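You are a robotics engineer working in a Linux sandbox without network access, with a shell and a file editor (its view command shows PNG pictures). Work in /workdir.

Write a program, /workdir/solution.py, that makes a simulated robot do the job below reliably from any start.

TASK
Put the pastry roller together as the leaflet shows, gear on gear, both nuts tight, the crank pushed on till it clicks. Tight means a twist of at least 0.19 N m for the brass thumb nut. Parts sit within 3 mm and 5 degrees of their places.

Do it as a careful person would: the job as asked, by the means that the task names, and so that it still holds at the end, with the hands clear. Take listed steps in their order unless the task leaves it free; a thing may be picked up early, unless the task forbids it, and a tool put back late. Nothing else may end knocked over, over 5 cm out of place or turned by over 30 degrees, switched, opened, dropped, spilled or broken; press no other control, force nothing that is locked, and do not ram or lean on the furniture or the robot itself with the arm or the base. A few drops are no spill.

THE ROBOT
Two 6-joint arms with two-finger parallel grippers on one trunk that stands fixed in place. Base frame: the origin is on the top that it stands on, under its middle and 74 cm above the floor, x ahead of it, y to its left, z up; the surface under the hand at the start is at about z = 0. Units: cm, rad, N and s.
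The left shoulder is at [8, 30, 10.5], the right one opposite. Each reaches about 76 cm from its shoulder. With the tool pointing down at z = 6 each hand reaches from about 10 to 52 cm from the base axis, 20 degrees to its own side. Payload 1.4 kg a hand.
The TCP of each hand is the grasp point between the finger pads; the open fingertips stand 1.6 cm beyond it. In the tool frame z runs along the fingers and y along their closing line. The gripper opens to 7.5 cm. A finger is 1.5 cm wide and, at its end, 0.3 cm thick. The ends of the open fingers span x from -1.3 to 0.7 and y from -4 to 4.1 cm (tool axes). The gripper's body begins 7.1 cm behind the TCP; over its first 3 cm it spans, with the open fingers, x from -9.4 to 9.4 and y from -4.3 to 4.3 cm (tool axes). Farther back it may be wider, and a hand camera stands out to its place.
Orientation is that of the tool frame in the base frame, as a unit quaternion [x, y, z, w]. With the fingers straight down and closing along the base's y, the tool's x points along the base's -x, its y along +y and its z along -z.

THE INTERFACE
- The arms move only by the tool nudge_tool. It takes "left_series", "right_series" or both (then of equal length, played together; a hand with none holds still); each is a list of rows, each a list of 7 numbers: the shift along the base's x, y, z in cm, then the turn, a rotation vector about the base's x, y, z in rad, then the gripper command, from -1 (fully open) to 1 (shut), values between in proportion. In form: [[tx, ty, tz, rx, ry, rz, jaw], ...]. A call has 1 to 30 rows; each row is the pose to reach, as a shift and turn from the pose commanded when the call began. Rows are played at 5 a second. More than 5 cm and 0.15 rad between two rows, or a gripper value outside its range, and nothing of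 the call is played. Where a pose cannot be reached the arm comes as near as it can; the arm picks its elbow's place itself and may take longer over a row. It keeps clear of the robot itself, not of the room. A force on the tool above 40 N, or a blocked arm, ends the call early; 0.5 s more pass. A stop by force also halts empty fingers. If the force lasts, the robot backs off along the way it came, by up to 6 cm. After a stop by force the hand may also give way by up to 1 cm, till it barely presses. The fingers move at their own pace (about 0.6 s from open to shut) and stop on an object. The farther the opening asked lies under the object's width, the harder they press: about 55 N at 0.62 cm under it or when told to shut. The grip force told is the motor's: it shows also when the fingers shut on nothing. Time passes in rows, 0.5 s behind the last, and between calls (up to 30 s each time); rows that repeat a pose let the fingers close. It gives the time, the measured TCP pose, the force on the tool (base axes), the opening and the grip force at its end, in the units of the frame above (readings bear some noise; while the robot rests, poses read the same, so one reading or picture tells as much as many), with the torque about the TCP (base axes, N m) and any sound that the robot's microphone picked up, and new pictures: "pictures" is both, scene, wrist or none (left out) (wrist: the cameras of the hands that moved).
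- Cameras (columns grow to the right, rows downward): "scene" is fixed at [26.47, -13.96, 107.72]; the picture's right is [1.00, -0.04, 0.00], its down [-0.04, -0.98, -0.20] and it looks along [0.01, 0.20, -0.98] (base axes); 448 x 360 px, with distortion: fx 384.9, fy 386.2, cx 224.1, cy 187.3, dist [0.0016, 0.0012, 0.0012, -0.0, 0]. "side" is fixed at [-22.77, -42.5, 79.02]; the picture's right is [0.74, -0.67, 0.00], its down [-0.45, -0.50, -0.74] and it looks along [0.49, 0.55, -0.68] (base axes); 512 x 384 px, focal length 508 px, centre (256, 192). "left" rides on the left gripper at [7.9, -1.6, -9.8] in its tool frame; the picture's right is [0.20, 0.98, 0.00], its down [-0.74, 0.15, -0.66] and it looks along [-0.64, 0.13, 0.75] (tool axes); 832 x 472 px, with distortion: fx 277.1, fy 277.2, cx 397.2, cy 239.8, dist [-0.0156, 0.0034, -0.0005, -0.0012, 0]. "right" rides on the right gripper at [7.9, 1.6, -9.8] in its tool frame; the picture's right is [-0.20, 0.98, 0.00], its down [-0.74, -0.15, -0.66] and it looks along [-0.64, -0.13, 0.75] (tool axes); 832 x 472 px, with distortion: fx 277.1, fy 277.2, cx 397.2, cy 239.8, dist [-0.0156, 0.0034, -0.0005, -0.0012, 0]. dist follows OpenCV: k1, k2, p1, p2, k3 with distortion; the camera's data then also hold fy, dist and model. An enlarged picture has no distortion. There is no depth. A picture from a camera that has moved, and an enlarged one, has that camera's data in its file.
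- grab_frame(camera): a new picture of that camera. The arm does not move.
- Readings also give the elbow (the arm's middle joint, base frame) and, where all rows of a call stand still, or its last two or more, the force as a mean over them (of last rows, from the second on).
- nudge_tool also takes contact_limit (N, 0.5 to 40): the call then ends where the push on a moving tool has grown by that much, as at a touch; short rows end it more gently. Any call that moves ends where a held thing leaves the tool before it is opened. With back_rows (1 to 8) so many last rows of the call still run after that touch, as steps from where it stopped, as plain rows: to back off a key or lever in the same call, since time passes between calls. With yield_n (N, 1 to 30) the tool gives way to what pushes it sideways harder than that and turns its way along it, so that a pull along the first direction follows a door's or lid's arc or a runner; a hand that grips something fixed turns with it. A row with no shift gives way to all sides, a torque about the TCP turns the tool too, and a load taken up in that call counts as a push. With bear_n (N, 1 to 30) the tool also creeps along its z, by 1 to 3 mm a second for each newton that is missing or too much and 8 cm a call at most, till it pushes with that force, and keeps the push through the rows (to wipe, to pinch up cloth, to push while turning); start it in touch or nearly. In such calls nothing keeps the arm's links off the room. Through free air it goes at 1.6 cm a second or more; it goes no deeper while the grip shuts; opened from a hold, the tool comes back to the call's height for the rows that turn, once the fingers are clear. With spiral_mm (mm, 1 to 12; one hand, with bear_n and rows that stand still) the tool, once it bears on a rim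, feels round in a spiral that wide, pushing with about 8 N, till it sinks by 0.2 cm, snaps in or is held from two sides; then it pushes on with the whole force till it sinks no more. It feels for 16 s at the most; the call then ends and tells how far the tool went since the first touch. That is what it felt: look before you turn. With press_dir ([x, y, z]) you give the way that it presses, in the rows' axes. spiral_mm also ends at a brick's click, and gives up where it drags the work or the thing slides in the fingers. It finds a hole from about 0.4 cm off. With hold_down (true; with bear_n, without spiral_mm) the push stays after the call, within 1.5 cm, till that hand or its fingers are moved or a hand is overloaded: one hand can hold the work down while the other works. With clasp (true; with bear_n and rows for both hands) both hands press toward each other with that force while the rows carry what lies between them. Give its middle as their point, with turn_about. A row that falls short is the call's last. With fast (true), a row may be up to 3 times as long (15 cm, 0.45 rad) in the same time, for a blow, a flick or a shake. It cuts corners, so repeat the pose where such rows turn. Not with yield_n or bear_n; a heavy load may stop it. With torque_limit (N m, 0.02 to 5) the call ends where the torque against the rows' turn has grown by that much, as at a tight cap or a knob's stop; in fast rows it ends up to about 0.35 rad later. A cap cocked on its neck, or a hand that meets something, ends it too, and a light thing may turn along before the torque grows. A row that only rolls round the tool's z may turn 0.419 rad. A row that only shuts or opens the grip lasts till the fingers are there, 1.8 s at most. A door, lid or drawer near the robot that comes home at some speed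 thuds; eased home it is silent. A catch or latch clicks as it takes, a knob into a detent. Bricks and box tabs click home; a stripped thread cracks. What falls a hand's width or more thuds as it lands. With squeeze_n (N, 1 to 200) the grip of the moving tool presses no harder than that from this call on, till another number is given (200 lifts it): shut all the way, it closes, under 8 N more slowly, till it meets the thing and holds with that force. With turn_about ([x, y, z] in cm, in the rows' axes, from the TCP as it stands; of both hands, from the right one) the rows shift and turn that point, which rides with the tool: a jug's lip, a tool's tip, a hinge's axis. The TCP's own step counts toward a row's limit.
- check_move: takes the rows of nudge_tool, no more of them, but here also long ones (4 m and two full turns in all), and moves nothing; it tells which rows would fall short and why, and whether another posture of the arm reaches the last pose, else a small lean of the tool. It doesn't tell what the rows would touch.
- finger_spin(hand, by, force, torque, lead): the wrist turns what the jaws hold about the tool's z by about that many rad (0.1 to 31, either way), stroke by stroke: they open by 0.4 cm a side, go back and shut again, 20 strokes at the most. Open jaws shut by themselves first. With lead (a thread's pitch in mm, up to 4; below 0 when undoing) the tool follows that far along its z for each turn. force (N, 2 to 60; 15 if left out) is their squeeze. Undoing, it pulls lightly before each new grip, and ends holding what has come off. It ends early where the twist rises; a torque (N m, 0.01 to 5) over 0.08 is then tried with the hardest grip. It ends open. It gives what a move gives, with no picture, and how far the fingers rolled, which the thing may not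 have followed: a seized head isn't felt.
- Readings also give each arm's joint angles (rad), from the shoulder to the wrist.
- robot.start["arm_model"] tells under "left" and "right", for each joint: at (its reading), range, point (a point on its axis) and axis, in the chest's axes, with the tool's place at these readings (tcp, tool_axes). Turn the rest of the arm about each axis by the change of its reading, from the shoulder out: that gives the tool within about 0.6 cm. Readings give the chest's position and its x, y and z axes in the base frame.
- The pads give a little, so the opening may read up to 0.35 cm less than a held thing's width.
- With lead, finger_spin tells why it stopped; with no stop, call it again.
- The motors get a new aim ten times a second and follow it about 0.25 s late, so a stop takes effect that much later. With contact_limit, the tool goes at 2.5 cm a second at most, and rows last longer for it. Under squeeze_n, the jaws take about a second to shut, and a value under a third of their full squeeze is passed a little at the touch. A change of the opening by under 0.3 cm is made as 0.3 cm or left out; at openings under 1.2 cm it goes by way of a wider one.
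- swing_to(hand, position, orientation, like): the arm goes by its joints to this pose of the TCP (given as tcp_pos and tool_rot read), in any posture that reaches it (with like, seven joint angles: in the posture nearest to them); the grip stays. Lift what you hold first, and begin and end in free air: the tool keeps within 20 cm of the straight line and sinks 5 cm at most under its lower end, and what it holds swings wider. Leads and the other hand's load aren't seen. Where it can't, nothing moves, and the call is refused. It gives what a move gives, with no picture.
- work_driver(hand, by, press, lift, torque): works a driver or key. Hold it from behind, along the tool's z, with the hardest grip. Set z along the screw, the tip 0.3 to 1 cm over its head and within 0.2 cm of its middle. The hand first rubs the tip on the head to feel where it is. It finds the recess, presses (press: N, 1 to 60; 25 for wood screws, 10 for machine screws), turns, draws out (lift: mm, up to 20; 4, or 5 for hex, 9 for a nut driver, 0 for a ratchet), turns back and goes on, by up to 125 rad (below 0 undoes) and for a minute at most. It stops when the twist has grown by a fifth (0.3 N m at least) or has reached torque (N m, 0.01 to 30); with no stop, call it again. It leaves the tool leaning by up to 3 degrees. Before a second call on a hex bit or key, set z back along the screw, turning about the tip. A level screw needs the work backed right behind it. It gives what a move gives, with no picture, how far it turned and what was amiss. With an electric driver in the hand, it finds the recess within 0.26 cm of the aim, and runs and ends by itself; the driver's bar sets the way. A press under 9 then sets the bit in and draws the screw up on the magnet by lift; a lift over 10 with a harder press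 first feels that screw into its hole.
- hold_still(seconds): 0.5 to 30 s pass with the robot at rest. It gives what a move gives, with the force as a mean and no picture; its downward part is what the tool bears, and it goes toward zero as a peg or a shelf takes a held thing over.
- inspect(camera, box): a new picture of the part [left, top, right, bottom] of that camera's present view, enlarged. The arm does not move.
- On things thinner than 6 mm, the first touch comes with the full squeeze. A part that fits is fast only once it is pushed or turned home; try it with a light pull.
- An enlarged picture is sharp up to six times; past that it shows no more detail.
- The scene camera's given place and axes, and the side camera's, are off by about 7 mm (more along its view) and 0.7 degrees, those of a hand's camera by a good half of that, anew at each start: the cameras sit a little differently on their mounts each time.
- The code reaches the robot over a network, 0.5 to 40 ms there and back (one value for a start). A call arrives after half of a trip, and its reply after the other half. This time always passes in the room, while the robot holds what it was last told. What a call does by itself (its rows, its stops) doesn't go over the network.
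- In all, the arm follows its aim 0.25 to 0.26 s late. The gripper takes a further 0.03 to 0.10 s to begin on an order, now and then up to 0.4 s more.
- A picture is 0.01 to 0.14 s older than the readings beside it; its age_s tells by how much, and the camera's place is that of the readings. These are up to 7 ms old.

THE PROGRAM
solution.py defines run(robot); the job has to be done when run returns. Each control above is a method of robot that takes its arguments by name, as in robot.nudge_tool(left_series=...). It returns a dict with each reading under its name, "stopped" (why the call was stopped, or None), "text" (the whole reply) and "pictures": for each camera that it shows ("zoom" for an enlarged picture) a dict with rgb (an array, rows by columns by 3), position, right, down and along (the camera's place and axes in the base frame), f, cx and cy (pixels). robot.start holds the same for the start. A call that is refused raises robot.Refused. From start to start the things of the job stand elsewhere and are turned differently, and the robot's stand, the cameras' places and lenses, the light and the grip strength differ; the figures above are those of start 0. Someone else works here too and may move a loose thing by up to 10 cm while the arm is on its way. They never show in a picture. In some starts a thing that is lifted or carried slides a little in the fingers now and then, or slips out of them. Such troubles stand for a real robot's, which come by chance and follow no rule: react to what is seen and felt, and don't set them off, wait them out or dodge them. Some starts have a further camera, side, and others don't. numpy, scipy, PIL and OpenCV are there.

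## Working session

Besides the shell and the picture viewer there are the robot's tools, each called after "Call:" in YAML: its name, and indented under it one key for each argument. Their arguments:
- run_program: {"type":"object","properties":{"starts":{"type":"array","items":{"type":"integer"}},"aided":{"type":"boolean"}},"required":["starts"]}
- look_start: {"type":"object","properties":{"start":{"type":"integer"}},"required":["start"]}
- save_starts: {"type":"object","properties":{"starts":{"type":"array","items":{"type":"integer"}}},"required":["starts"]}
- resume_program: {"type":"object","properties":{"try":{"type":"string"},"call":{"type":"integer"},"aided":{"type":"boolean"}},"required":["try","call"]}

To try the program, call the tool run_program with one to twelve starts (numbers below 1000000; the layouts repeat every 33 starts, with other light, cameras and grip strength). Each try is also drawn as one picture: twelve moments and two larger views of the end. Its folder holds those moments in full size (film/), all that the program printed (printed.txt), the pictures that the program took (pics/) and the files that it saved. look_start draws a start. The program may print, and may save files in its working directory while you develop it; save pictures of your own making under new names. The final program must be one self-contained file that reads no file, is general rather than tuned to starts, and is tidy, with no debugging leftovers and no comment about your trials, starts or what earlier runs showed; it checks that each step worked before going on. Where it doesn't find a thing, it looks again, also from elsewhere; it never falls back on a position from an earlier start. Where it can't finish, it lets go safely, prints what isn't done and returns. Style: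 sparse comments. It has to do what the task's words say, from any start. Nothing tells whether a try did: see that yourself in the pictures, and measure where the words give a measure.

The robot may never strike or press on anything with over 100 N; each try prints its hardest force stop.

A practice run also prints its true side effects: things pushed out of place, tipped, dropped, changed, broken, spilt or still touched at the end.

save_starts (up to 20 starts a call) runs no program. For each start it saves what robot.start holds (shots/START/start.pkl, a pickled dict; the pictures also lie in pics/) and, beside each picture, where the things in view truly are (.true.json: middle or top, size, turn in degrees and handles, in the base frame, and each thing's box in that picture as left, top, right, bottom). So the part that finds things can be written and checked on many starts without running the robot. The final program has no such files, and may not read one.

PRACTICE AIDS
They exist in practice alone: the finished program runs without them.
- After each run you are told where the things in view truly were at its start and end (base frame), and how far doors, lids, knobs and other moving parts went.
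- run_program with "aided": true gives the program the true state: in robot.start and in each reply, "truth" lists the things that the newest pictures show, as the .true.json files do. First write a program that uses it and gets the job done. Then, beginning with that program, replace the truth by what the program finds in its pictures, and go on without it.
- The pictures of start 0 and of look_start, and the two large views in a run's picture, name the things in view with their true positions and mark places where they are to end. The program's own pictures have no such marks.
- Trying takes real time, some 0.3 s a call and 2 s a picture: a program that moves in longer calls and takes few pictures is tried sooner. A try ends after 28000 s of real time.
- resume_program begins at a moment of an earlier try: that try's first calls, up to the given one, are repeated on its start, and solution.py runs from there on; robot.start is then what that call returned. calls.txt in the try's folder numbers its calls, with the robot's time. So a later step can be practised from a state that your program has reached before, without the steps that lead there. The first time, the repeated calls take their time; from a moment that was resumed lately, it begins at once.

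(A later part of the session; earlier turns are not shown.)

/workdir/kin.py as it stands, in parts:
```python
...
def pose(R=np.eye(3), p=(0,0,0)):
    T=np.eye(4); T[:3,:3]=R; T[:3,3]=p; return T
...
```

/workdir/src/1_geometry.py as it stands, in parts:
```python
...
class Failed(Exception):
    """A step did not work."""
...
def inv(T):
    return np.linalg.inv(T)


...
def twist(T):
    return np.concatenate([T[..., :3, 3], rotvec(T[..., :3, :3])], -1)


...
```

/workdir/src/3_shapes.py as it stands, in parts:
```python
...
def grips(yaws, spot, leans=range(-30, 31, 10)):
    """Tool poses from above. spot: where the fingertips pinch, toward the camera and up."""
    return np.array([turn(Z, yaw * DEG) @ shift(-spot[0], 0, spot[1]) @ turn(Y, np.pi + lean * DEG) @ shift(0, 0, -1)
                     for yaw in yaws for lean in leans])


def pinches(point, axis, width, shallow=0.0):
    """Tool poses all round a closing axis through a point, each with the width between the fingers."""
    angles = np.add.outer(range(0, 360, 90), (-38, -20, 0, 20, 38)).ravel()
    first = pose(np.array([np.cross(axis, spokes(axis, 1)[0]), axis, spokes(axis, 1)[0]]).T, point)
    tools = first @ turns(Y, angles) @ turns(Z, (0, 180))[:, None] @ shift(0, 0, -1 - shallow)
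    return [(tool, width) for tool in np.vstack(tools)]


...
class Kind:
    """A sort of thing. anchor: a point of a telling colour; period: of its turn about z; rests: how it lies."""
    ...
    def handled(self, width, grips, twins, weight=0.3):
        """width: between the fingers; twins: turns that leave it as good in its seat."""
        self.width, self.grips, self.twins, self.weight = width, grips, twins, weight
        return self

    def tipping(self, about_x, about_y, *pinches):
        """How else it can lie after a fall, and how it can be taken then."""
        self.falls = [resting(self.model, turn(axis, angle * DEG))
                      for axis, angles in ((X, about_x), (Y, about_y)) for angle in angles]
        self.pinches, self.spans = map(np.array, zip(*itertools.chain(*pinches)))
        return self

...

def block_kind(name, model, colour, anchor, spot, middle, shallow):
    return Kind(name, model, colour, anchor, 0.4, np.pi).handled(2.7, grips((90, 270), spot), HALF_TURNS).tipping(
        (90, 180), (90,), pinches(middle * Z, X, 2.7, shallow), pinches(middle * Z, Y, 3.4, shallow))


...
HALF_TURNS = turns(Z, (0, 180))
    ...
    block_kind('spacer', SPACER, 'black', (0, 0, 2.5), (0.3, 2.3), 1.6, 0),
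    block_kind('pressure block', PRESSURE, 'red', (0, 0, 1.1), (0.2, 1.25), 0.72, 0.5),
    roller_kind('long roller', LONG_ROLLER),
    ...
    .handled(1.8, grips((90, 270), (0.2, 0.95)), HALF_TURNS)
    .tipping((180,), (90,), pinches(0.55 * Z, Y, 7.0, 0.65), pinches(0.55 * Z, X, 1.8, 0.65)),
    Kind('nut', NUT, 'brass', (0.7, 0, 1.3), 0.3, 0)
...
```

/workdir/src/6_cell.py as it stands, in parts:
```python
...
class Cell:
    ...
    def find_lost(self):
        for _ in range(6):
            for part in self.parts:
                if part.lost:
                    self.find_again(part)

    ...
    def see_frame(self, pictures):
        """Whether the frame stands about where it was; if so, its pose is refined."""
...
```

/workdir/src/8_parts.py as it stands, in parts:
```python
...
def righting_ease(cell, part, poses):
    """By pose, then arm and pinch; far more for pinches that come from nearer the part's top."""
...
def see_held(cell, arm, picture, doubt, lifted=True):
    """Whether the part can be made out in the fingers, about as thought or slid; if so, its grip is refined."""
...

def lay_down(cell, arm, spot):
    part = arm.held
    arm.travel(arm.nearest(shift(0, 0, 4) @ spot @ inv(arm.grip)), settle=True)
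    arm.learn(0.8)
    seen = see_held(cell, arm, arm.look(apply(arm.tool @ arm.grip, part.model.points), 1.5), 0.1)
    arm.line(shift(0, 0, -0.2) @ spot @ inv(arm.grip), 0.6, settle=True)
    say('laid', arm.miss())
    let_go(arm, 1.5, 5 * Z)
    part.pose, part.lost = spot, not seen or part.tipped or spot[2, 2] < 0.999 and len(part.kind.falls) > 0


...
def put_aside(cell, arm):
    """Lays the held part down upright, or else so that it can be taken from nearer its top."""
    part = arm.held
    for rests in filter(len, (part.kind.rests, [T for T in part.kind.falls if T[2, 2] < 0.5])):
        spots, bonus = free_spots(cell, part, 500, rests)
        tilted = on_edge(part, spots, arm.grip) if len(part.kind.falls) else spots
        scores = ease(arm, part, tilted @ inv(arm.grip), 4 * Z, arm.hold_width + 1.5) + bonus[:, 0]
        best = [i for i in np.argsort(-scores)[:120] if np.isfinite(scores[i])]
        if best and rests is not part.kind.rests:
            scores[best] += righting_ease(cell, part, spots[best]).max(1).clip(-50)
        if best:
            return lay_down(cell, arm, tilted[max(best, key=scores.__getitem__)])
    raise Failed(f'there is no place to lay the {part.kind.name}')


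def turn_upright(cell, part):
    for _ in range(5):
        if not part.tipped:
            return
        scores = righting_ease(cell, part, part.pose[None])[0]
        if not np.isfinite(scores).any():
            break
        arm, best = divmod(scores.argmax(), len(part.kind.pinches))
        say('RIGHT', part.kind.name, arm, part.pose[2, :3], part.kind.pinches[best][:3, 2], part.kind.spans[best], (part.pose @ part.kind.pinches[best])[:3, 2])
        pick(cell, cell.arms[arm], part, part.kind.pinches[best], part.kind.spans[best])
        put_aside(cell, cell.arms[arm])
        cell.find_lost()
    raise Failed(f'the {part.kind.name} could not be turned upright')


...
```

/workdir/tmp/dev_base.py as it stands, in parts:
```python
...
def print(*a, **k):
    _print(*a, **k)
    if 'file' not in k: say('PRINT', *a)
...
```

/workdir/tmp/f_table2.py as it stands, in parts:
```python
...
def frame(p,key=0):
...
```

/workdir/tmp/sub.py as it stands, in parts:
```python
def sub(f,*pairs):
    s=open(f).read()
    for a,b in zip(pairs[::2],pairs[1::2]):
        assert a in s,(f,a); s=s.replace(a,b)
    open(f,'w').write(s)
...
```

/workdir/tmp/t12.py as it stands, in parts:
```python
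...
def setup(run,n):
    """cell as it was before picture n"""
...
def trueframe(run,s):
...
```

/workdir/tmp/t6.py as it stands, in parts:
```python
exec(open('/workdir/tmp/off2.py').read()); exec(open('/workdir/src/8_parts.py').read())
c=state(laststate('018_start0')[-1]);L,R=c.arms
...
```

```bash
cd /workdir && cat src/9_fasten.py; cat tmp/dev_base.py tmp/x1.py tmp/off2.py
```

```text
# ----------------------------------------------------------- nuts and crank

NUT_HOLD = shift(0, 0, 0.25) @ KINDS['nut'].grips[0]
SEATED_TWIST, TIGHT_TWIST = 0.17, 0.45  # N m as read, with the wrist's own friction


def swing(arm, T):
    """The yaws of the longest clockwise stroke about a nut's seat."""
    yaws = np.arange(360, -360, -4) * DEG
    good = leeway(arm.joints_for(T @ turn(Z, yaws) @ NUT_HOLD)) > 0.05
    runs = [list(run) for reached, run in itertools.groupby(range(len(yaws)), good.__getitem__) if reached]
    run = max(runs, key=len, default=[])
    if len(run) < 10:
        raise Failed('the hand cannot turn the nut')
    return np.linspace(yaws[run[0]], yaws[run[-1]], len(run) // 5 + 2)


def draw_tight(arm, T, yaws):
    """Turns a seated nut with the full grip until the twist is well over what is asked."""
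    arm.jaws(0)
    yaw, felt = yaws[0], [0, 0]
    while yaw > yaws[-1] + 0.2:
        yaw -= np.clip(0.5 * (TIGHT_TWIST - felt[-1]), 0.03, 0.2)
        arm.play(arm.nearest(T @ turn(Z, yaw) @ NUT_HOLD), lead=False)
        felt.append(arm.reading['wrist_torque'][2])
        say('tight', (yaws[0] - yaw) / DEG, arm.reading['wrist_torque'], arm.opening)
        if np.mean(felt[-2:]) > TIGHT_TWIST:
            return True
    return False


def set_on_stud(fitting):
    fitting.enter()
    fitting.arm.line(fitting.tool(fitting.seat.release - 0.3), 0.5)
    say('on stud', fitting.offset())
    fitting.leave(1.1, 2.5)


def tighten(fitting):
    """Runs a nut down with a grip that slips when it seats, and draws it tight."""
    cell, seat, nut = fitting.cell, fitting.seat, fitting.part
    T, width, arm = fitting.place, nut.kind.width, fitting.arm
    cap = min((part for part in cell.parts if part.kind.name == 'cap'), key=lambda part: norm(part.centre - T[:3, 3]))
    yaws = swing(arm, T)
    back, forth = (arm.nearest(T @ shift(0, 0, z) @ turn(Z, yaws) @ NUT_HOLD) for z in (0, -0.15))
    arm.width = width + 1.1
    arm.travel(arm.nearest(shift(0, 0, 2.5) @ arm.pose_at(back[0])))
    arm.line(arm.pose_at(back[0]), settle=True)
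    arm.learn(0.8)
    felt, tight = 0, False
    for _ in range(45):
        if felt < SEATED_TWIST:
            arm.width = width - 0.35
            arm.play([arm.goal, *forth[1:]], fast=True)
            felt = arm.reading['wrist_torque'][2]
            say('stroke', arm.reading['wrist_torque'], arm.reading['finger_force'], arm.opening, arm.miss(), (arm.goal - arm.q)[5])
            if arm.reading['finger_force'] < 1:
                break
        elif (gauge(cell, arm, nut, seat, cap) or 0) > 0.3:
            felt = 0
        elif tight := draw_tight(arm, T, yaws):
            break
        arm.width = width + 1.1
        arm.play([arm.goal, *back[np.argmin(norm(back - arm.goal))::-1]], fast=True)
    arm.jaws(width + 1.1)
    arm.line(shift(0, 0, 3) @ arm.tool)
    if not tight:
        raise Failed('the nut did not get tight')


def push_on(fitting):
    """Pushes the crank along its axle, harder step by step, until it clicks."""
    arm, cell = fitting.arm, fitting.cell
    fitting.enter()
    cell.sounds = ''
    arm.line(fitting.tool(0), 0.3)
    for force in range(4, 37, 4):
        arm.play([arm.goal] * 2, fitting.push(force), lead=False)
        say('push', force, fitting.offset(), arm.reading['force'], arm.opening)
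        clicked = 'snap' in cell.sounds or 'click' in cell.sounds
        if clicked or fitting.out() < -2.5:
            break
    arm.play([arm.goal] * 2)
    if not clicked:
        arm.line(fitting.tool(fitting.seat.depth + 1), 0.5)
        raise Failed('the crank did not click')
    fitting.leave(1.2, 4)


# ------------------------------------------------------------------ the job

def withdraw(arm):
    """Takes a hand straight up, out of whatever it was doing."""
    arm.trim = np.zeros(6)
    arm.play(arm.q)
    if not arm.held and arm.opening < 2:
        arm.jaws(2)
    arm.line(shift(0, 0, np.clip(21 - arm.tool[2, 3], 0, 10)) @ arm.tool, 1.5, settle=True)
    arm.forget_aim()


def recover(cell):
    """Frees the hands after a mishap and finds out anew where things are."""
    for arm in cell.arms:
        if norm(arm.goal - arm.parked) > 0.1:
            withdraw(arm)
    cell.find_frame()
    for arm in cell.arms:
        if arm.held:
            put_aside(cell, arm)


def mount(cell, seat):
    name, fitting = seat.kind.name, None
    insert, allowed = {'nut': (set_on_stud, seat.depth), 'crank': (push_on, 0.45)}.get(name, (Fitting.set_in, 0.3))
    for attempt in range(8):
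        try:
            if attempt:
                recover(cell)
            if fitting is None or fitting.part.seat is None:
                fitting = fetch(cell, seat)
                insert(fitting)
            fitting.check(allowed)
            if name == 'nut':
                tighten(fitting)
            return
        except Failed as trouble:
            print(f'Mishap: {trouble}.')
    raise Failed(f'the {name} could not be mounted')


def run(robot):
    cell, left = Cell(robot), list(SEATS)
    try:
        cell.survey()
        move_frame(cell)
        while left:
            mount(cell, left[0])
            left.pop(0)
        print('The pastry roller is put together.')
    except Failed as trouble:
        print(f'Stopped: {trouble}. Not done: {", ".join(seat.kind.name for seat in left)}.')
    for arm in cell.arms:
        try:
            if left:
                withdraw(arm)
            if arm.held:
                put_aside(cell, arm)
            arm.park()
        except Failed as trouble:
            print(f'The {arm.side} hand stays where it is: {trouble}.')


# ---- development only
import pickle, time, os, traceback
np.set_printoptions(precision=2, suppress=True, linewidth=200)
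NAMES={'brass bearing':'bearing','spacer block':'spacer','pressure block':'pressure block','long-axle roller':'long roller','short-axle roller':'short roller','feed table':'feed table','cheek cap':'cap','crank':'crank','brass thumb nut':'nut','dough roller frame':'frame'}
LOG = {'calls': 0, 'time': 0.0, 'pics': [], 'truth': None}
_call, _look = Cell.call, Arm.look
def call(self, name, **kw):
    r = _call(self, name, **kw); LOG['calls'] += 1; before = LOG['time']; LOG['time'] = r.get('time', LOG['time'])
    if name == 'nudge_tool':
        n = len(kw.get('left_series') or kw.get('right_series'))
        extra = [l for l in r['text'].split('\n') if l.strip() and not l.startswith(('left_', 'right_', 'time:', 'chest', 'truth'))]
        extra = [l for l in extra if 'joints allow' not in l]; keys = {k: r[k] for k in r if not k.startswith(('left', 'right', 'chest')) and k not in ('stopped', 'text', 'time', 'truth', 'pictures')}
        if LOG['time'] - before < n * .2 + .35 or extra or keys: say('  note', n, round(LOG['time'] - before, 2), extra, keys)
    for k, p in (r.get('pictures') or {}).items(): LOG['last'] = p
    if r.get('truth'): LOG['truth'] = r['truth']
    if r.get('stopped') or 'ound' in str(r.get('text'))and 'sound' in str(r.get('text')).lower(): say('  !', name, r.get('stopped'), [l for l in r['text'].split('\n') if 'sound' in l.lower()])
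    return r
def look(self, *a, **k):
    p = _look(self, *a, **k); n = len(LOG['pics']); LOG['pics'].append(n); p.number = LOG['calls']
    os.makedirs('shots', exist_ok=True)
    d = dict(LOG['last']); d['rgb'] = cv2.imencode('.png', np.asarray(d['rgb'], np.uint8))[1]
    pickle.dump(dict(data=d, side=self.side, q=self.q, opening=self.opening, camera=self.camera, tool=self.tool, white=self.white, truth=LOG['last'] and LOG['truth'],
        held=self.held and (self.held.kind.name, self.grip), things=[(t.kind.name, t.pose) for t in [self.cell.frame] + self.cell.parts if t and t is not self.held]), open('shots/%04d.pkl' % LOG['calls'], 'wb'))
    return p
Cell.call, Arm.look = call, look
T0 = time.time()
def say(*a):
    with open('log.txt', 'a') as f: print('[%d %.0fs %.0f]' % (LOG['calls'], LOG['time'], time.time() - T0), *a, file=f)
_print = print
def print(*a, **k):
    _print(*a, **k)
    if 'file' not in k: say('PRINT', *a)
def save(c, name=''):
    th = lambda t: {**{k: v for k, v in t.__dict__.items() if k not in ('kind', 'model')}, 'kind': t.kind.name}
    keep = 'errors goal aim lead trim width grip hold_width white given_mount used lens base'.split()
    st = dict(frame=th(c.frame), trays=[th(t) for t in c.trays], parts=[th(t) for t in c.parts], calls=LOG['calls'],
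              arms=[{**{k: getattr(a, k) for k in keep}, 'q': a.q, 'opening': a.opening, 'held': a.held and c.parts.index(a.held)} for a in c.arms])
    pickle.dump(st, open('state_%d.pkl' % LOG['calls'], 'wb')); say('saved', name)
def restore(robot, path):
    st = pickle.load(open(path, 'rb')); now = robot.start
    class Fake: start = pickle.load(open('/workdir/shots/0/start.pkl', 'rb'))
    c = Cell(Fake); c.robot = robot; c.fixtures = [TRUNK, FAR_SIDE]; LOG['calls'] = st['calls']
    def th(d):
        t = Thing(KINDS[d['kind']], d['pose']); t.__dict__.update({k: v for k, v in d.items() if k != 'kind'}); return t
    c.frame, c.trays, c.parts = th(st['frame']), [th(d) for d in st['trays']], [th(d) for d in st['parts']]
    for a, d in zip(c.arms, st['arms']):
        a.__dict__.update(d); a.calibrate(a.errors); a.held = None if d['held'] is None else c.parts[d['held']]
        a.housing = camera_model(a.given_mount); a.finger_sighting = True
    return c

def truth(c, *names):
    t = c.call('grab_frame', camera='scene').get('truth') or []
    t = t if isinstance(t, list) else t['things']
    F = [x for x in t if 'frame' in x['name']]
    if F:
        F = flat(*F[0]['centre'][:2], F[0]['yaw'] * DEG)
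        print('   TRUE', '; '.join(f"{x['name'][-9:]} {apply(inv(F), np.array([x['centre']]))[0].round(1)} {x.get('foot_top_z')} t{x.get('tilt')}" for x in t if x['name'] in NAMES and np.all(np.abs(apply(inv(F), np.array([x['centre']]))[0][:2]) < (20, 8)) and 'frame' not in x['name']))

_mount, _recover, _move_frame = mount, recover, move_frame
def truth_all(c):
    t = c.call('grab_frame', camera='scene').get('truth') or []
    t = t if isinstance(t, list) else t['things']
    say('   ALL', '; '.join(f"{x['name'][-9:]} {x['centre']} y{x['yaw']:.0f} t{x.get('tilt')}" for x in t if x['name'] in NAMES))
def move_frame(cell):
    say('survey', [len(a.sightings) for a in cell.arms], cell.frame.pose[:2, 3], round(heading(cell.frame.pose) / DEG, 1)); save(cell, 'survey')
    _move_frame(cell)
def mount(cell, seat):
    save(cell, 'SEAT %d' % SEATS.index(seat))
    _mount(cell, seat)
def recover(cell):
    truth_all(cell); save(cell, 'mishap'); _recover(cell)
exec(open('/workdir/tmp/lib.py').read())
class Fake: start = pickle.load(open('/workdir/shots/0/start.pkl', 'rb'))
def state(path):
    st = pickle.load(open(path, 'rb'))
    c = Cell(Fake); c.fixtures = [TRUNK, FAR_SIDE]
    def th(d):
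        t = Thing(KINDS[d['kind']], d['pose']); t.__dict__.update({k: v for k, v in d.items() if k != 'kind'}); return t
    c.frame, c.trays, c.parts = th(st['frame']), [th(d) for d in st['trays']], [th(d) for d in st['parts']]
    for a, d in zip(c.arms, st['arms']):
        a.__dict__.update(d); a.calibrate(a.errors); a.held = None if d['held'] is None else c.parts[d['held']]
        a.housing = camera_model(a.given_mount)
    return c
def shot(path, c=None):
    s = pickle.load(open(path, 'rb')); d = dict(s['data']); d['rgb'] = cv2.imdecode(d['rgb'], -1)
    p = Picture(d, s['camera'], [(fingers_model(round(s['opening'], 1)), s['tool']), (PALM, s['tool'])], s['white']); p.s = s; p.q = s['q']
    if c: p.arm = c.arms[s['side'] == 'right']; p.arm.update(p)
    return p
def laststate(run): return sorted(glob.glob(f'/workdir/runs/{run}/state_*.pkl'), key=lambda f: int(f.split('_')[-1][:-4]))
```

```bash
cd /workdir && cat tmp/lib.py tmp/v.py tmp/sub.py tmp/t9.py tmp/t12.py tmp/t10.py; ls runs/029_start6 runs/029_start6/shots | head -80; df -h . | tail -1; nproc; free -g
```

```text
import pickle,sys,os,time,glob
for f in sorted(glob.glob('/workdir/src/[1-9]*.py')): exec(compile(open(f).read(),f,'exec'))
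np.set_printoptions(precision=3,suppress=True,linewidth=200)
Model.halo=getattr(Model,'halo',.05)
def draw(p,items,k=1,im=None,gamma=.75):
    if im is None: im=cv2.resize((255*np.clip(p.rgb/230,0,1)**gamma).astype(np.uint8),None,fx=k,fy=k,interpolation=cv2.INTER_CUBIC if k>1 else cv2.INTER_AREA)
    for n,(m,T) in enumerate(items):
        P,t=p.visible(m,T)
        for e in(-.25,0,.25):
            for u,v in p.project(apply(inv(p.camera)@T,P+e*m.spacing*t))*k:
                if 0<=u<im.shape[1]-1 and 0<=v<im.shape[0]-1: im[int(v),int(u)]=[(255,0,255),(0,80,255)][n%2 if len(items)==2 else 0]
    return im
def sheet(ims,cols,name='/workdir/tmp/a.png',w=None):
    if w: ims=[cv2.resize(i,(w,int(i.shape[0]*w/i.shape[1])),interpolation=cv2.INTER_AREA) for i in ims]
    h=max(i.shape[0] for i in ims);w=max(i.shape[1] for i in ims)
    ims=[np.pad(i,((0,h-i.shape[0]),(0,w-i.shape[1]),(0,0))) for i in ims];ims+=[ims[0]*0]*(-len(ims)%cols)
    cv2.imwrite(name,np.vstack([np.hstack(ims[k:k+cols]) for k in range(0,len(ims),cols)])[...,::-1])
def bundle(views,build,par,free,reaches,prior=.3):
    """views: dicts(pics,T,spread[,prior]); build(par,view)->Model"""
    par0=dict(par);nv=len(views)
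    for reach in reaches:
        rows=[];cache={}
        for vi,v in enumerate(views):
            v.setdefault('prior',v['T'].copy())
            for p in v['pics']:
                key=getattr(p,'key',0)
                if key not in cache: cache[key]=(build(par,key),[build({**par,k:par[k]+1e-6},key) for k in free])
                m,ms=cache[key];T=v['T'];eye=(inv(T)@p.camera)[:3,3]
                e=edge_equations(p,m,T,reach)
                if e is None: continue
                allp,_=outline(m.edges,eye);P,_=p.visible(m,T)
                from scipy.spatial import cKDTree
                D=[]
                for m2 in ms:
                    q,_=outline(m2.edges,eye);d,i=cKDTree(q).query(P);dp=(q[i]-P)/1e-6;dp[d>1e-4]=0;D.append(np.sum(dp*e[0][:,:3],1))
                J=np.zeros((len(P),6*nv+len(free)));J[:,6*vi:6*vi+6]=e[0]
                if free: J[:,6*nv:]=np.array(D).T
                rows.append((J,e[1],e[2]))
        J,r,c=map(np.concatenate,zip(*rows));B=np.zeros((J.shape[1],)*2);off=np.zeros(J.shape[1])
        for vi,v in enumerate(views): B[6*vi:6*vi+6,6*vi:6*vi+6]=np.linalg.inv(v['spread']);off[6*vi:6*vi+6]=twist(inv(v['prior'])@v['T'])
        for j,k in enumerate(free): B[6*nv+j,6*nv+j]=1/prior**2;off[6*nv+j]=par[k]-par0[k]
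        x=np.zeros(len(off))
        for width in(6,4,3,2,2,2):
            w=c/(1+((r-J@x)/width)**2)**2;H=J.T*w@J+B;x=np.linalg.solve(H,J.T*w@r-B@off)
        for vi,v in enumerate(views): v['T']=v['T']@untwist(x[6*vi:6*vi+6])
        for j,k in enumerate(free): par[k]+=x[6*nv+j]
    sd=np.sqrt(np.diag(np.linalg.inv(H)))[6*nv:]
    print('med',np.median(np.abs(r[c>0])).round(2),'found',(w.sum()/c.sum()).round(2),' '.join(f'{k}={par[k]:.3f}±{s:.3f}' for k,s in zip(free,sd)))
def say(*a): print(*a)
exec(open('/workdir/tmp/off2.py').read())
run=sys.argv[1];ims=[]
for n in sys.argv[3:]:
    p=shot('/workdir/runs/%s/shots/%04d.pkl'%(run,int(n)));s=p.s
    items=[(KINDS[k].model,T) for k,T in s['things']]
    if s['held']: items.append((KINDS[s['held'][0]].model,s['tool']@s['held'][1]))
    k=int(sys.argv[2].split('x')[0])/p.size[0];im=None
    for it in items if 'n' not in sys.argv[2] else []:
        p.blockers=[o for o in items if o is not it];im=draw(p,[it],k,im)
    ims.append(draw(p,[],k,im))
sheet(ims,int(sys.argv[2].split('x')[1][0]))
def sub(f,*pairs):
    s=open(f).read()
    for a,b in zip(pairs[::2],pairs[1::2]):
        assert a in s,(f,a); s=s.replace(a,b)
    open(f,'w').write(s)
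def cut(f,a,b,new):
    s=open(f).read();i=s.index(a);j=s.index(b,i) if b else len(s);open(f,'w').write(s[:i]+new+s[j:])
exec(open('/workdir/tmp/off2.py').read()); exec(open('/workdir/tmp/lay2.py').read())
say=lambda *a:0
c=state(laststate('026_start0')[0])
for a in c.arms: a.held=None;a.calibrate(np.zeros(18));a.q=a.goal=a.parked.copy()
for s in range(int(sys.argv[1]),33,2):
    t0=time.time();miss=fill(c,s)
    r=[] if handy(c,c.frame.pose,5) else frame_route(c)
    if r: c.frame.pose=r[-1][1]
    for _ in range(50):
        e=np.random.normal(size=3)*[1,1,5*DEG]*float(sys.argv[2]);T=flat(*(c.frame.pose[:2,3]+e[:2]),heading(c.frame.pose)+e[2],FEET)
        if handy(c,T,5) and clearance([(FRAME,T[None])],c.things([c.frame]),2,False)[0]>.3: break
    c.frame.pose=T
    out=''
    for seat in SEATS:
        try:
            for n in range(5):
                part,arm,grip,twin,spot=plan(c,seat,[p for p in c.parts if p.kind is seat.kind and p.seat is None])
                out+=arm.side[0]
                if spot is None: break
                part.pose=spot
            if seat.kind.name=='nut': y=swing(arm,c.frame.pose@seat.pose);out+='%d'%((y[0]-y[-1])/DEG)
        except Failed as e:
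            out+='FAIL';part=[p for p in c.parts if p.kind is seat.kind and p.seat is None][0];twin=np.eye(4)
        part.seat=seat.pose@twin;c.place_frame(c.frame.pose);out+=' '
    print(s,c.frame.pose[:2,3].round(),round(heading(c.frame.pose)/DEG),len(r),'gap %.1f'%min([clearance([(FRAME,T[None])],c.things([c.frame]),3,False)[0] for _,T in r]+[3]),out,len(miss),round(time.time()-t0),flush=True)
exec(open('/workdir/tmp/off2.py').read())
import re
say=lambda *a:0
TN={'bearing':'brass bearing','spacer':'spacer block','pressure block':'pressure block','cap':'cheek cap','nut':'brass thumb nut','feed table':'feed table','crank':'crank','long roller':'long-axle roller','short roller':'short-axle roller'}
def tl(s): t=s['truth'] or [];return t if isinstance(t,list) else t['things']
def setup(run,n):
    """cell as it was before picture n"""
    c=state([f for f in laststate(run) if int(f.split('_')[-1][:-4])<=n][-1]);p=shot(f'/workdir/runs/{run}/shots/%04d.pkl'%n,c);s=p.s
    for a in c.arms: a.held=None
    arm=p.arm;arm.q=arm.goal=s['q'];arm.opening=s['opening'];F=c.frame.pose=s['things'][0][1]
    c.parts=[Thing(KINDS[k],T) for k,T in s['things'][1:]]
    for t in c.parts:
        if any(norm((inv(F)@t.pose)[:3,3]-x.pose[:3,3])<.01 for x in SEATS): t.seat=inv(F)@t.pose
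    if s['held']:
        arm.held=Thing(KINDS[s['held'][0]],s['tool']@s['held'][1]);arm.grip=s['held'][1].copy();c.parts.append(arm.held)
    return c,arm,p
def sees(run):
    L=open(f'/workdir/runs/{run}/log.txt').read()
    a=sorted({int(x) for x in re.findall(r'\[(\d+) \S+ \S+\] see_held',L)}&{int(x) for x in re.findall(r'\[(\d+) \S+ \S+\] see_frame',L)})
    return [(n,.4 if re.search(r'\[%d \S+ \S+\] see_held 0.09'%n,L) else .08 if re.search(r'\[%d \S+ \S+\] see_held 0.04'%n,L) else .2) for n in a]
def trueframe(run,s):
    F=[x for x in tl(s) if 'frame' in x['name']]
    if not F: return None
    last=[pickle.load(open(f,'rb')) for f in sorted(glob.glob(f'/workdir/runs/{run}/shots/*.pkl'))[-40:]] if run not in CACHE else CACHE[run];CACHE[run]=last
    yaw=F[0]['yaw']*DEG
    for z in last:
        B=[x['centre'] for x in tl(z) if x['name'] in('cheek cap','spacer block','brass bearing') and x['centre'][2]>6]
        if len(B)==6:
            B=np.array(B)[:,:2];side=np.sign((B-B.mean(0))@[np.cos(yaw),np.sin(yaw)]);d=side@B;y=np.arctan2(d[1],d[0])
            if abs(wrap(y-yaw))<.6*DEG: yaw=y
            break
    return flat(*F[0]['centre'][:2],yaw,FEET)
CACHE={}
def seat0(c,part): return min((x for x in SEATS if x.kind is part.kind),key=lambda x:norm((c.frame.pose@x.pose)[:3,3]-part.centre))
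def evaluate(run,kinds=None):
    out=[];carry=None
    for n,doubt in sees(run):
        c,arm,p=setup(run,n);part=arm.held
        if kinds and part.kind.name not in kinds: continue
        Ft=trueframe(run,p.s);cand=[x['centre'] for x in tl(p.s) if x['name']==TN[part.kind.name]]
        if doubt==.4:
            m=(c.frame.pose@seat0(c,part).pose)[:3,3];r=m-arm.camera[:3,3];c.place_frame(shift(r*(FEET+seat0(c,part).pose[2,3]-m[2])/r[2])@c.frame.pose)
        elif carry: c.place_frame(carry[0]);arm.grip=carry[1]
        seat=min((x for x in SEATS if x.kind is part.kind),key=lambda x:norm((c.frame.pose@x.pose)[:3,3]-part.centre))
        f=Fitting.__new__(Fitting);f.cell,f.arm,f.seat,f.part,f.twin,f.level=c,arm,seat,part,np.eye(4),FEET;arm.look=lambda *a:p
        f.pictures=carry[2] if doubt!=.4 and carry else []
        try: f.see(doubt)
        except Failed: continue
        carry=c.frame.pose,arm.grip,f.pictures
        if Ft is None or not cand or doubt==.4: continue
        ct=min(cand,key=lambda x:norm(np.array(x)-part.centre))
        e=apply(inv(c.frame.pose),part.centre[None])[0]-apply(inv(Ft),np.array([ct]))[0]
        ray=unit(inv(c.frame.pose)[:3,:3]@(part.centre-arm.camera[:3,3]))
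        out.append((part.kind.name,run[-2:],n,e,e@ray,norm(e-ray*(e@ray))))
    return out
if __name__=='__main__':
    runs=sys.argv[2:];res=sum([evaluate(r,os.environ.get('KINDS','bearing,spacer,pressure block,cap,nut,feed table').split(',')) for r in runs],[])
    pickle.dump(res,open(f'/workdir/tmp/res{sys.argv[1]}.pkl','wb'))
exec(open('/workdir/tmp/off2.py').read()); exec(open('/workdir/tmp/lay2.py').read())
K=KINDS['feed table']
R=[('028',s) for s in (3,12,2,4,7,8,10,11,13,14,15,29)]+[('027',s) for s in (1,5,22)]
for r,s in R[int(sys.argv[1])::2]:
    run=f'{r}_start{s}';f=laststate(run)[0];c=state(f);n=int(f.split('_')[-1][:-4])
    c.parts=[q for q in c.parts if q.kind is not K]
    P=[shot(x,c) for x in sorted(glob.glob(f'runs/{run}/shots/*.pkl')) if int(x[-8:-4])<=n][-2:]
    tr=[x for x in things(s) if x['name']=='feed table'];tr=np.array(tr[0]['centre']) if tr else np.zeros(3)
    region=around(c.trays[1].points,0);known=[c.frame]+c.parts
    t0=time.time()
    for p in P: p.explain(known)
    out=locate(P,K,region,6,known)
    print(s,round(time.time()-t0),' | '.join('%s %.2f %.2f z%.1f'%('T' if norm((t.centre-tr)[:2])<4 else '-',t.score,t.found,t.pose[2,3]) for t in out),flush=True)
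runs/029_start6:
calls.txt
film.png
log.txt
printed.txt
shots
solution.py
state_108.pkl
state_142.pkl
state_159.pkl
state_174.pkl
state_193.pkl
state_211.pkl
state_227.pkl
state_243.pkl
state_260.pkl
state_280.pkl
state_297.pkl
state_316.pkl
state_323.pkl
state_389.pkl
state_392.pkl
state_517.pkl
state_68.pkl

runs/029_start6/shots:
0006.pkl
0008.pkl
0010.pkl
0013.pkl
0016.pkl
0018.pkl
0020.pkl
0022.pkl
0026.pkl
0030.pkl
0032.pkl
0035.pkl
0039.pkl
0042.pkl
0045.pkl
0048.pkl
0050.pkl
0053.pkl
0055.pkl
0060.pkl
0062.pkl
0066.pkl
0068.pkl
0072.pkl
0087.pkl
0090.pkl
0106.pkl
0108.pkl
0111.pkl
0114.pkl
0118.pkl
0121.pkl
0132.pkl
0134.pkl
0142.pkl
0145.pkl
0148.pkl
0152.pkl
0154.pkl
0159.pkl
0161.pkl
0164.pkl
0167.pkl
0169.pkl
0174.pkl
0176.pkl
0180.pkl
0184.pkl
0186.pkl
0193.pkl
0195.pkl
0198.pkl
0202.pkl
0204.pkl
/dev/vda        252G  2.9G   79G   4% /
2
               total        used        free      shared  buff/cache   available
Mem:               3           0           3           0           0           3
Swap:              0           0           0
```

```bash
cd /workdir && grep -n "FETCH\|see_held\|gauge" runs/029_start5/log.txt | awk '{print $1,$4,$5,$6}' | sed -n 30,75p | tr '\n' ';'; ls runs/029_start5/shots | tr '\n' ' '
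```

```text
143:[190 gauge bearing 0.61;145:[190 FETCH bearing right;150:[196 see_held 0.15 0.68;152:[200 see_held 0.09666666666666666 0.6;153:[200 see_held 0.5 0.63;157:[202 see_held 0.043333333333333335 0.65;158:[202 see_held 0.5 0.66;166:[207 gauge bearing 0.49;168:[207 FETCH long roller;173:[213 see_held 0.15 0.46;175:[217 see_held 0.09666666666666666 0.56;176:[217 see_held 0.5 0.51;180:[219 see_held 0.043333333333333335 0.58;181:[219 see_held 0.5 0.57;189:[224 gauge long roller;191:[224 FETCH spacer right;197:[231 see_held 0.15 0.59;199:[235 see_held 0.09666666666666666 0.66;200:[235 see_held 0.5 0.66;204:[237 see_held 0.043333333333333335 0.68;205:[237 see_held 0.5 0.7;214:[243 gauge spacer 0.57;216:[243 FETCH spacer right;222:[250 see_held 0.15 0.59;224:[254 see_held 0.09666666666666666 0.4;225:[254 see_held 0.5 0.66;229:[256 see_held 0.043333333333333335 0.7;230:[256 see_held 0.5 0.71;239:[263 gauge spacer 0.67;241:[263 FETCH short roller;247:[270 see_held 0.15 0.44;249:[274 see_held 0.09666666666666666 0.64;250:[274 see_held 0.5 0.64;254:[276 see_held 0.043333333333333335 0.69;255:[276 see_held 0.5 0.69;266:[284 gauge short roller;268:[284 FETCH pressure block;274:[291 see_held 0.15 0.67;276:[295 see_held 0.09666666666666666 0.7;277:[295 see_held 0.5 0.7;281:[297 see_held 0.043333333333333335 0.65;282:[297 see_held 0.5 0.64;293:[305 gauge pressure block;295:[305 FETCH pressure block;300:[311 see_held 0.15 0.59;302:[315 see_held 0.09666666666666666 0.68;0006.pkl 0008.pkl 0010.pkl 0013.pkl 0016.pkl 0018.pkl 0020.pkl 0023.pkl 0027.pkl 0030.pkl 0033.pkl 0036.pkl 0038.pkl 0041.pkl 0043.pkl 0048.pkl 0052.pkl 0055.pkl 0058.pkl 0061.pkl 0065.pkl 0067.pkl 0071.pkl 0073.pkl 0076.pkl 0090.pkl 0092.pkl 0095.pkl 0099.pkl 0101.pkl 0109.pkl 0111.pkl 0114.pkl 0117.pkl 0119.pkl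 0130.pkl 0133.pkl 0138.pkl 0142.pkl 0146.pkl 0150.pkl 0163.pkl 0166.pkl 0171.pkl 0176.pkl 0180.pkl 0182.pkl 0190.pkl 0192.pkl 0196.pkl 0200.pkl 0202.pkl 0207.pkl 0209.pkl 0213.pkl 0217.pkl 0219.pkl 0224.pkl 0226.pkl 0231.pkl 0235.pkl 0237.pkl 0243.pkl 0245.pkl 0250.pkl 0254.pkl 0256.pkl 0263.pkl 0265.pkl 0270.pkl 0274.pkl 0276.pkl 0284.pkl 0286.pkl 0291.pkl 0295.pkl 0297.pkl 0305.pkl 0307.pkl 0311.pkl 0315.pkl 0317.pkl 0324.pkl 0326.pkl 0331.pkl 0334.pkl 0336.pkl 0342.pkl 0345.pkl 0350.pkl 0353.pkl 0359.pkl 0364.pkl 0368.pkl 0370.pkl 0378.pkl 0380.pkl 0385.pkl 0388.pkl 0390.pkl 0397.pkl 0436.pkl 0443.pkl 0448.pkl 0451.pkl 0453.pkl 0464.pkl 0466.pkl 0476.pkl 0478.pkl 0486.pkl 0491.pkl 0493.pkl 0495.pkl 0498.pkl 0503.pkl 0507.pkl 0511.pkl 0513.pkl 0520.pkl 0553.pkl 0563.pkl 0567.pkl 0571.pkl 0573.pkl 0584.pkl 0586.pkl 
```

```bash
cd /workdir && export OMP_NUM_THREADS=1 && python tmp/v.py 029_start5 620x2n 286 297 305 326 336 342
```

```text
(no output)
```

View /workdir/tmp/a.png

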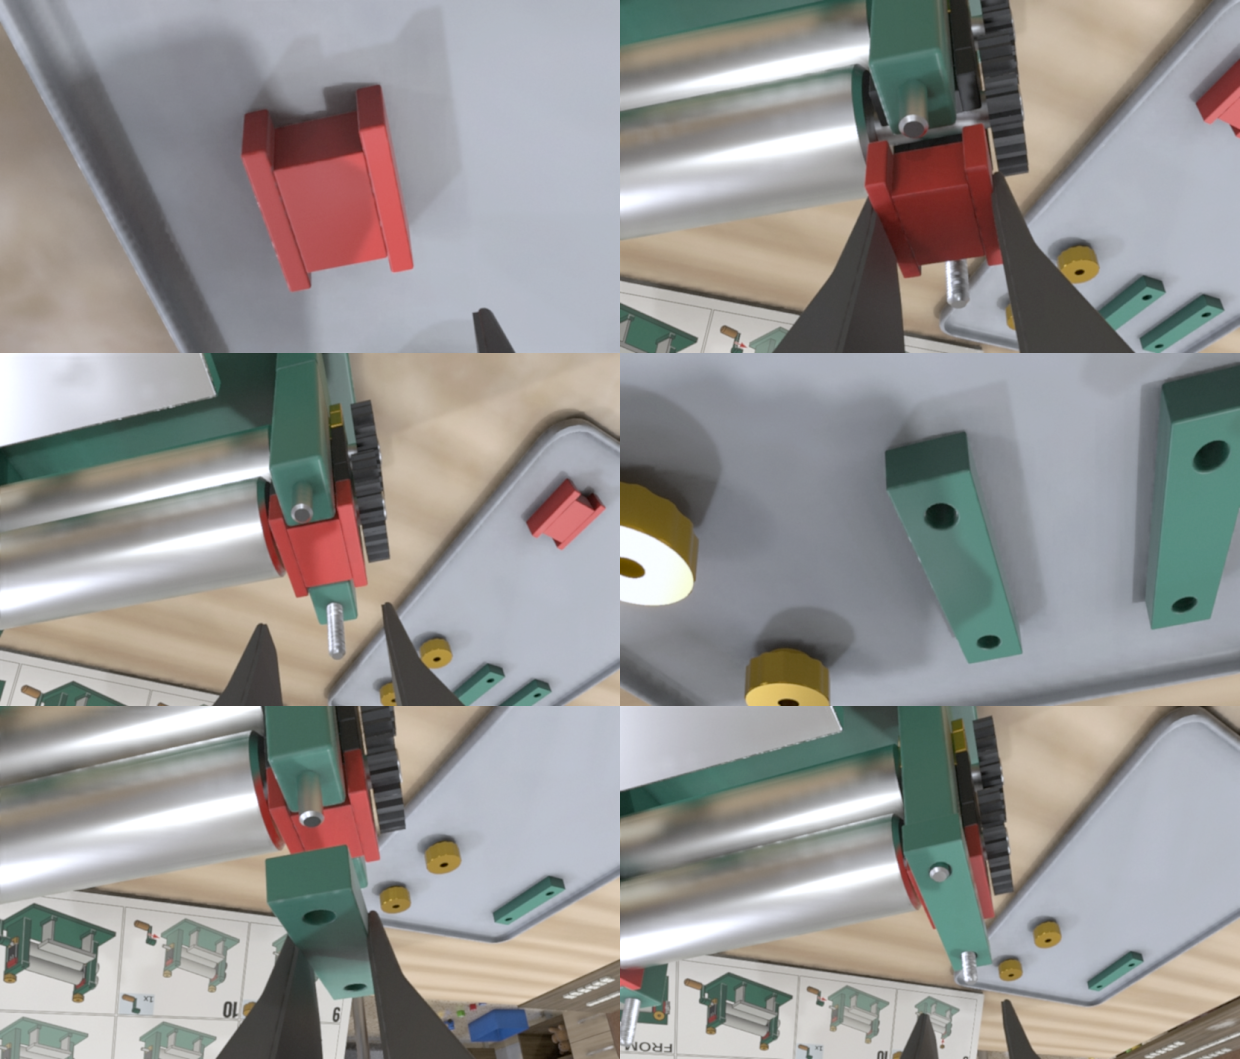

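```bash
cd /workdir && cp -r src tmp/src_bak4 && cat > tmp/ed.py <<'EOF'
exec(open('tmp/sub.py').read())
sub('src/3_shapes.py',
'''def block_kind(name, model, colour, anchor, spot, middle, shallow):
    return Kind(name, model, colour, anchor, 0.4, np.pi).handled(2.7, grips((90, 270), spot), HALF_TURNS).tipping(
        (90, 180), (90,), pinches''','''def block_kind(name, model, colour, anchor, spot, middle, shallow, falls=(90, 180)):
    return Kind(name, model, colour, anchor, 0.4, np.pi).handled(2.7, grips((90, 270), spot), HALF_TURNS).tipping(
        falls, (90,), pinches''',
"(0.2, 1.25), 0.72, 0.5),","(0.2, 1.25), 0.72, 0.5, (90,)),",
".tipping((180,), (90,), pinches(0.55",".tipping((), (90,), pinches(0.55")
sub('src/8_parts.py',
'''    part.pose, part.lost = spot, not seen or part.tipped or spot[2, 2] < 0.999 and len(part.kind.falls) > 0
''','''    part.pose, part.lost = spot, not (seen and sure)
''',
'def lay_down(cell, arm, spot):\n','def lay_down(cell, arm, spot, sure=True):\n    """Unless it is sure to stay as laid, the part has to be found anew."""\n',
"tilted[max(best, key=scores.__getitem__)])","tilted[max(best, key=scores.__getitem__)], sure=False)",
'''    for _ in range(5):
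        if not part.tipped:
            return
        scores = righting_ease(cell, part, part.pose[None])[0]
        if not np.isfinite(scores).any():
            break
''','''    for attempt in itertools.count():
        if not part.tipped:
            return
        scores = righting_ease(cell, part, part.pose[None])[0]
        if attempt == 5 or not np.isfinite(scores).any():
            raise Failed(f'the {part.kind.name} could not be turned upright')
''','''        cell.find_lost()
    raise Failed(f'the {part.kind.name} could not be turned upright')
''','''        cell.find_lost()
''')
EOF
python tmp/ed.py && cat > tmp/c1.py <<'EOF'
exec(open('/workdir/tmp/t12.py').read().split("if __name__")[0])
say=print
for run,n in [('029_start5',117),('029_start5',119),('029_start5',146),('029_start5',180),('029_start1',192),('029_start5',254),('029_start6',118),('029_start6',202)]:
    c,arm,p=setup(run,n);print('--',run,n,arm.held.kind.name);g=arm.grip.copy()
    print(see_held(c,arm,p,.097),twist(inv(g)@arm.grip)*[1,1,1,57,57,57])
for run,n in [('029_start22',493),('029_start22',517),('029_start3',338),('029_start3',669)]:
    try: c,arm,p=setup(run,n)
    except Exception as e: print(run,n,e);continue
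    print('--',run,n);print(c.see_frame([p]),c.frame.pose[:3,3],trueframe(run,p.s)[:3,3])
EOF
OMP_NUM_THREADS=1 python tmp/c1.py; ls runs/029_start12/shots | tr '\n' ' '; grep -n "see_frame\|route\|frame" runs/029_start12/log.txt | head -20
```

```text
-- 029_start5 117 bearing
see_held 0.097 0.6 [-0.017 -0.069 -0.045  0.712 -0.032  0.016] 126
True [-0.017 -0.069 -0.045  0.712 -0.032  0.016]
-- 029_start5 119 bearing
see_held 0.097 0.64 [ 0.009  0.032  0.024 -0.678  0.138 -0.209] 133
True [ 0.009  0.032  0.024 -0.678  0.138 -0.209]
-- 029_start5 146 bearing
see_held 0.097 0.6 [-0.006 -0.036 -0.014  0.676  0.17  -0.046] 128
True [-0.006 -0.036 -0.014  0.676  0.17  -0.046]
-- 029_start5 180 bearing
see_held 0.097 0.62 [-0.011 -0.016 -0.006  0.729  0.222 -0.261] 132
True [-0.011 -0.016 -0.006  0.729  0.222 -0.261]
-- 029_start1 192 long roller
see_held 0.097 0.17 [ 0.048  0.028  0.013 -0.048  0.455  0.144] 33
see_held 0.5 0.43 [ 1.341 -0.017  0.567  0.021  0.618  0.22 ] 86
True [ 1.341 -0.017  0.567  0.021  0.618  0.22 ]
-- 029_start5 254 spacer
see_held 0.097 0.4 [ 0.002  0.107 -0.006  2.954 -0.013 -0.259] 118
see_held 0.5 0.66 [-0.029  0.044 -0.58   3.084  0.058 -0.127] 200
True [-0.029  0.044 -0.58   3.084  0.058 -0.127]
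-- 029_start6 118 feed table
see_held 0.097 0.4 [ 0.175 -0.061 -0.056  0.024 -0.197 -0.494] 97
see_held 0.5 0.56 [ 0.386 -0.064 -0.038  0.126  0.717 -0.231] 136
True [ 0.386 -0.064 -0.038  0.126  0.717 -0.231]
-- 029_start6 202 spacer
see_held 0.097 0.4 [-0.044  0.26   0.016  2.783  0.555 -0.721] 119
see_held 0.5 0.65 [-0.012  0.31  -0.871  4.326  0.386 -0.238] 200
True [-0.012  0.31  -0.871  4.326  0.386 -0.238]
-- 029_start22 493
see_frame [np.float64(0.26), np.float64(0.55)] [-0.274  0.029 -0.69  -0.003  0.003 -0.029]
True [27.692  9.761  0.3  ] [28.5  9.8  0.3]
-- 029_start22 517
see_frame [np.float64(0.51), np.float64(0.51)] [-0.095  0.084  0.092  0.004  0.001  0.002]
True [27.932 10.052  0.3  ] [28.5  9.8  0.3]
-- 029_start3 338
see_frame [np.float64(0.35), np.float64(0.18)] [ 0.044 -0.016  0.116  0.007 -0.019  0.007]
True [27.403  8.44   0.3  ] [29.1  7.6  0.3]
-- 029_start3 669
see_frame [np.float64(0.5), np.float64(0.5)] [-0.288 -0.163  0.136 -0.002  0.001 -0.031]
True [27.045  7.758  0.3  ] [29.1  7.4  0.3]
0006.pkl 0008.pkl 0010.pkl 0013.pkl 0016.pkl 0018.pkl 0020.pkl 0023.pkl 0027.pkl 0030.pkl 0033.pkl 0036.pkl 0039.pkl 0041.pkl 0045.pkl 0049.pkl 0051.pkl 0053.pkl 0056.pkl 0060.pkl 0062.pkl 0066.pkl 0068.pkl 0072.pkl 0088.pkl 0091.pkl 0113.pkl 0116.pkl 0119.pkl 0122.pkl 0125.pkl 0128.pkl 0130.pkl 0133.pkl 0135.pkl 0138.pkl 0141.pkl 0144.pkl 0146.pkl 0149.pkl 0151.pkl 0153.pkl 0156.pkl 0159.pkl 0161.pkl 19:[68 234s 245] route [1, 1, 3, 3, 7, 7, 7, 3] [ 33.7  -18.51] 125.88547226683578
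20:[70 248s 254] frame grip right 5 4 [-8.3  2.   9.6] [ 1. -0. -0.]
21:[72 253s 259] see_frame 0.6258946405936375 [-0.12 -0.   -0.02 -0.    0.   -0.  ]
24:[88 281s 296] see_frame 0.6239753708912861 [ 0.1  -0.08 -0.01 -0.    0.    0.  ]
25:[88 281s 296] frame [ 32.68 -19.97] 152.66836869577475
26:[88 281s 297] route [7, 7, 5, 7, 7, 3, 3, 7] [ 36.16 -18.6 ] 110.66836869577473
27:[89 284s 300] frame grip right 6 5 [8.7 2.  9.6] [ 1. -0. -0.]
28:[91 290s 305] see_frame 0.5777096559809745 [-0.06  0.15 -0.02 -0.    0.    0.  ]
32:[113 328s 353] see_frame 0.5548068175193109 [ 0.52 -0.2   0.47 -0.07  0.   -0.  ]
33:[113 328s 353] frame [ 36.34 -16.87] 126.67359957899768
34:[113 328s 354] route [3, 3, 3] [ 33.43 -18.39] 108.67359957899768
35:[114 332s 357] frame grip right 4 3 [-8.3  2.   9.6] [ 1. -0. -0.]
36:[116 338s 361] see_frame 0.1569481238105384 [-0.27 -0.01 -0.28 -0.02 -0.01 -0.05]
37:[119 346s 368] see_frame 0.3251553593265947 [ 0.4   0.08  0.41 -0.01 -0.    0.  ]
38:[119 346s 368] route [3, 3, 3] [ 33.13 -18.12] 108.71051992756104
39:[120 351s 371] frame grip right 4 3 [-8.3  2.   9.6] [ 1. -0. -0.]
40:[122 356s 376] see_frame 0.22133528330674707 [-0.67  0.14 -0.18 -0.02 -0.   -0.02]
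41:[125 366s 384] see_frame 0.5665730759804779 [-0.01 -0.07  0.49 -0.06 -0.    0.01]
42:[125 366s 384] route [3, 3, 3] [ 33.2 -18.1] 109.02548627825975
43:[126 372s 389] frame grip right 4 3 [-8.3  2.   9.6] [ 1. -0. -0.]
```

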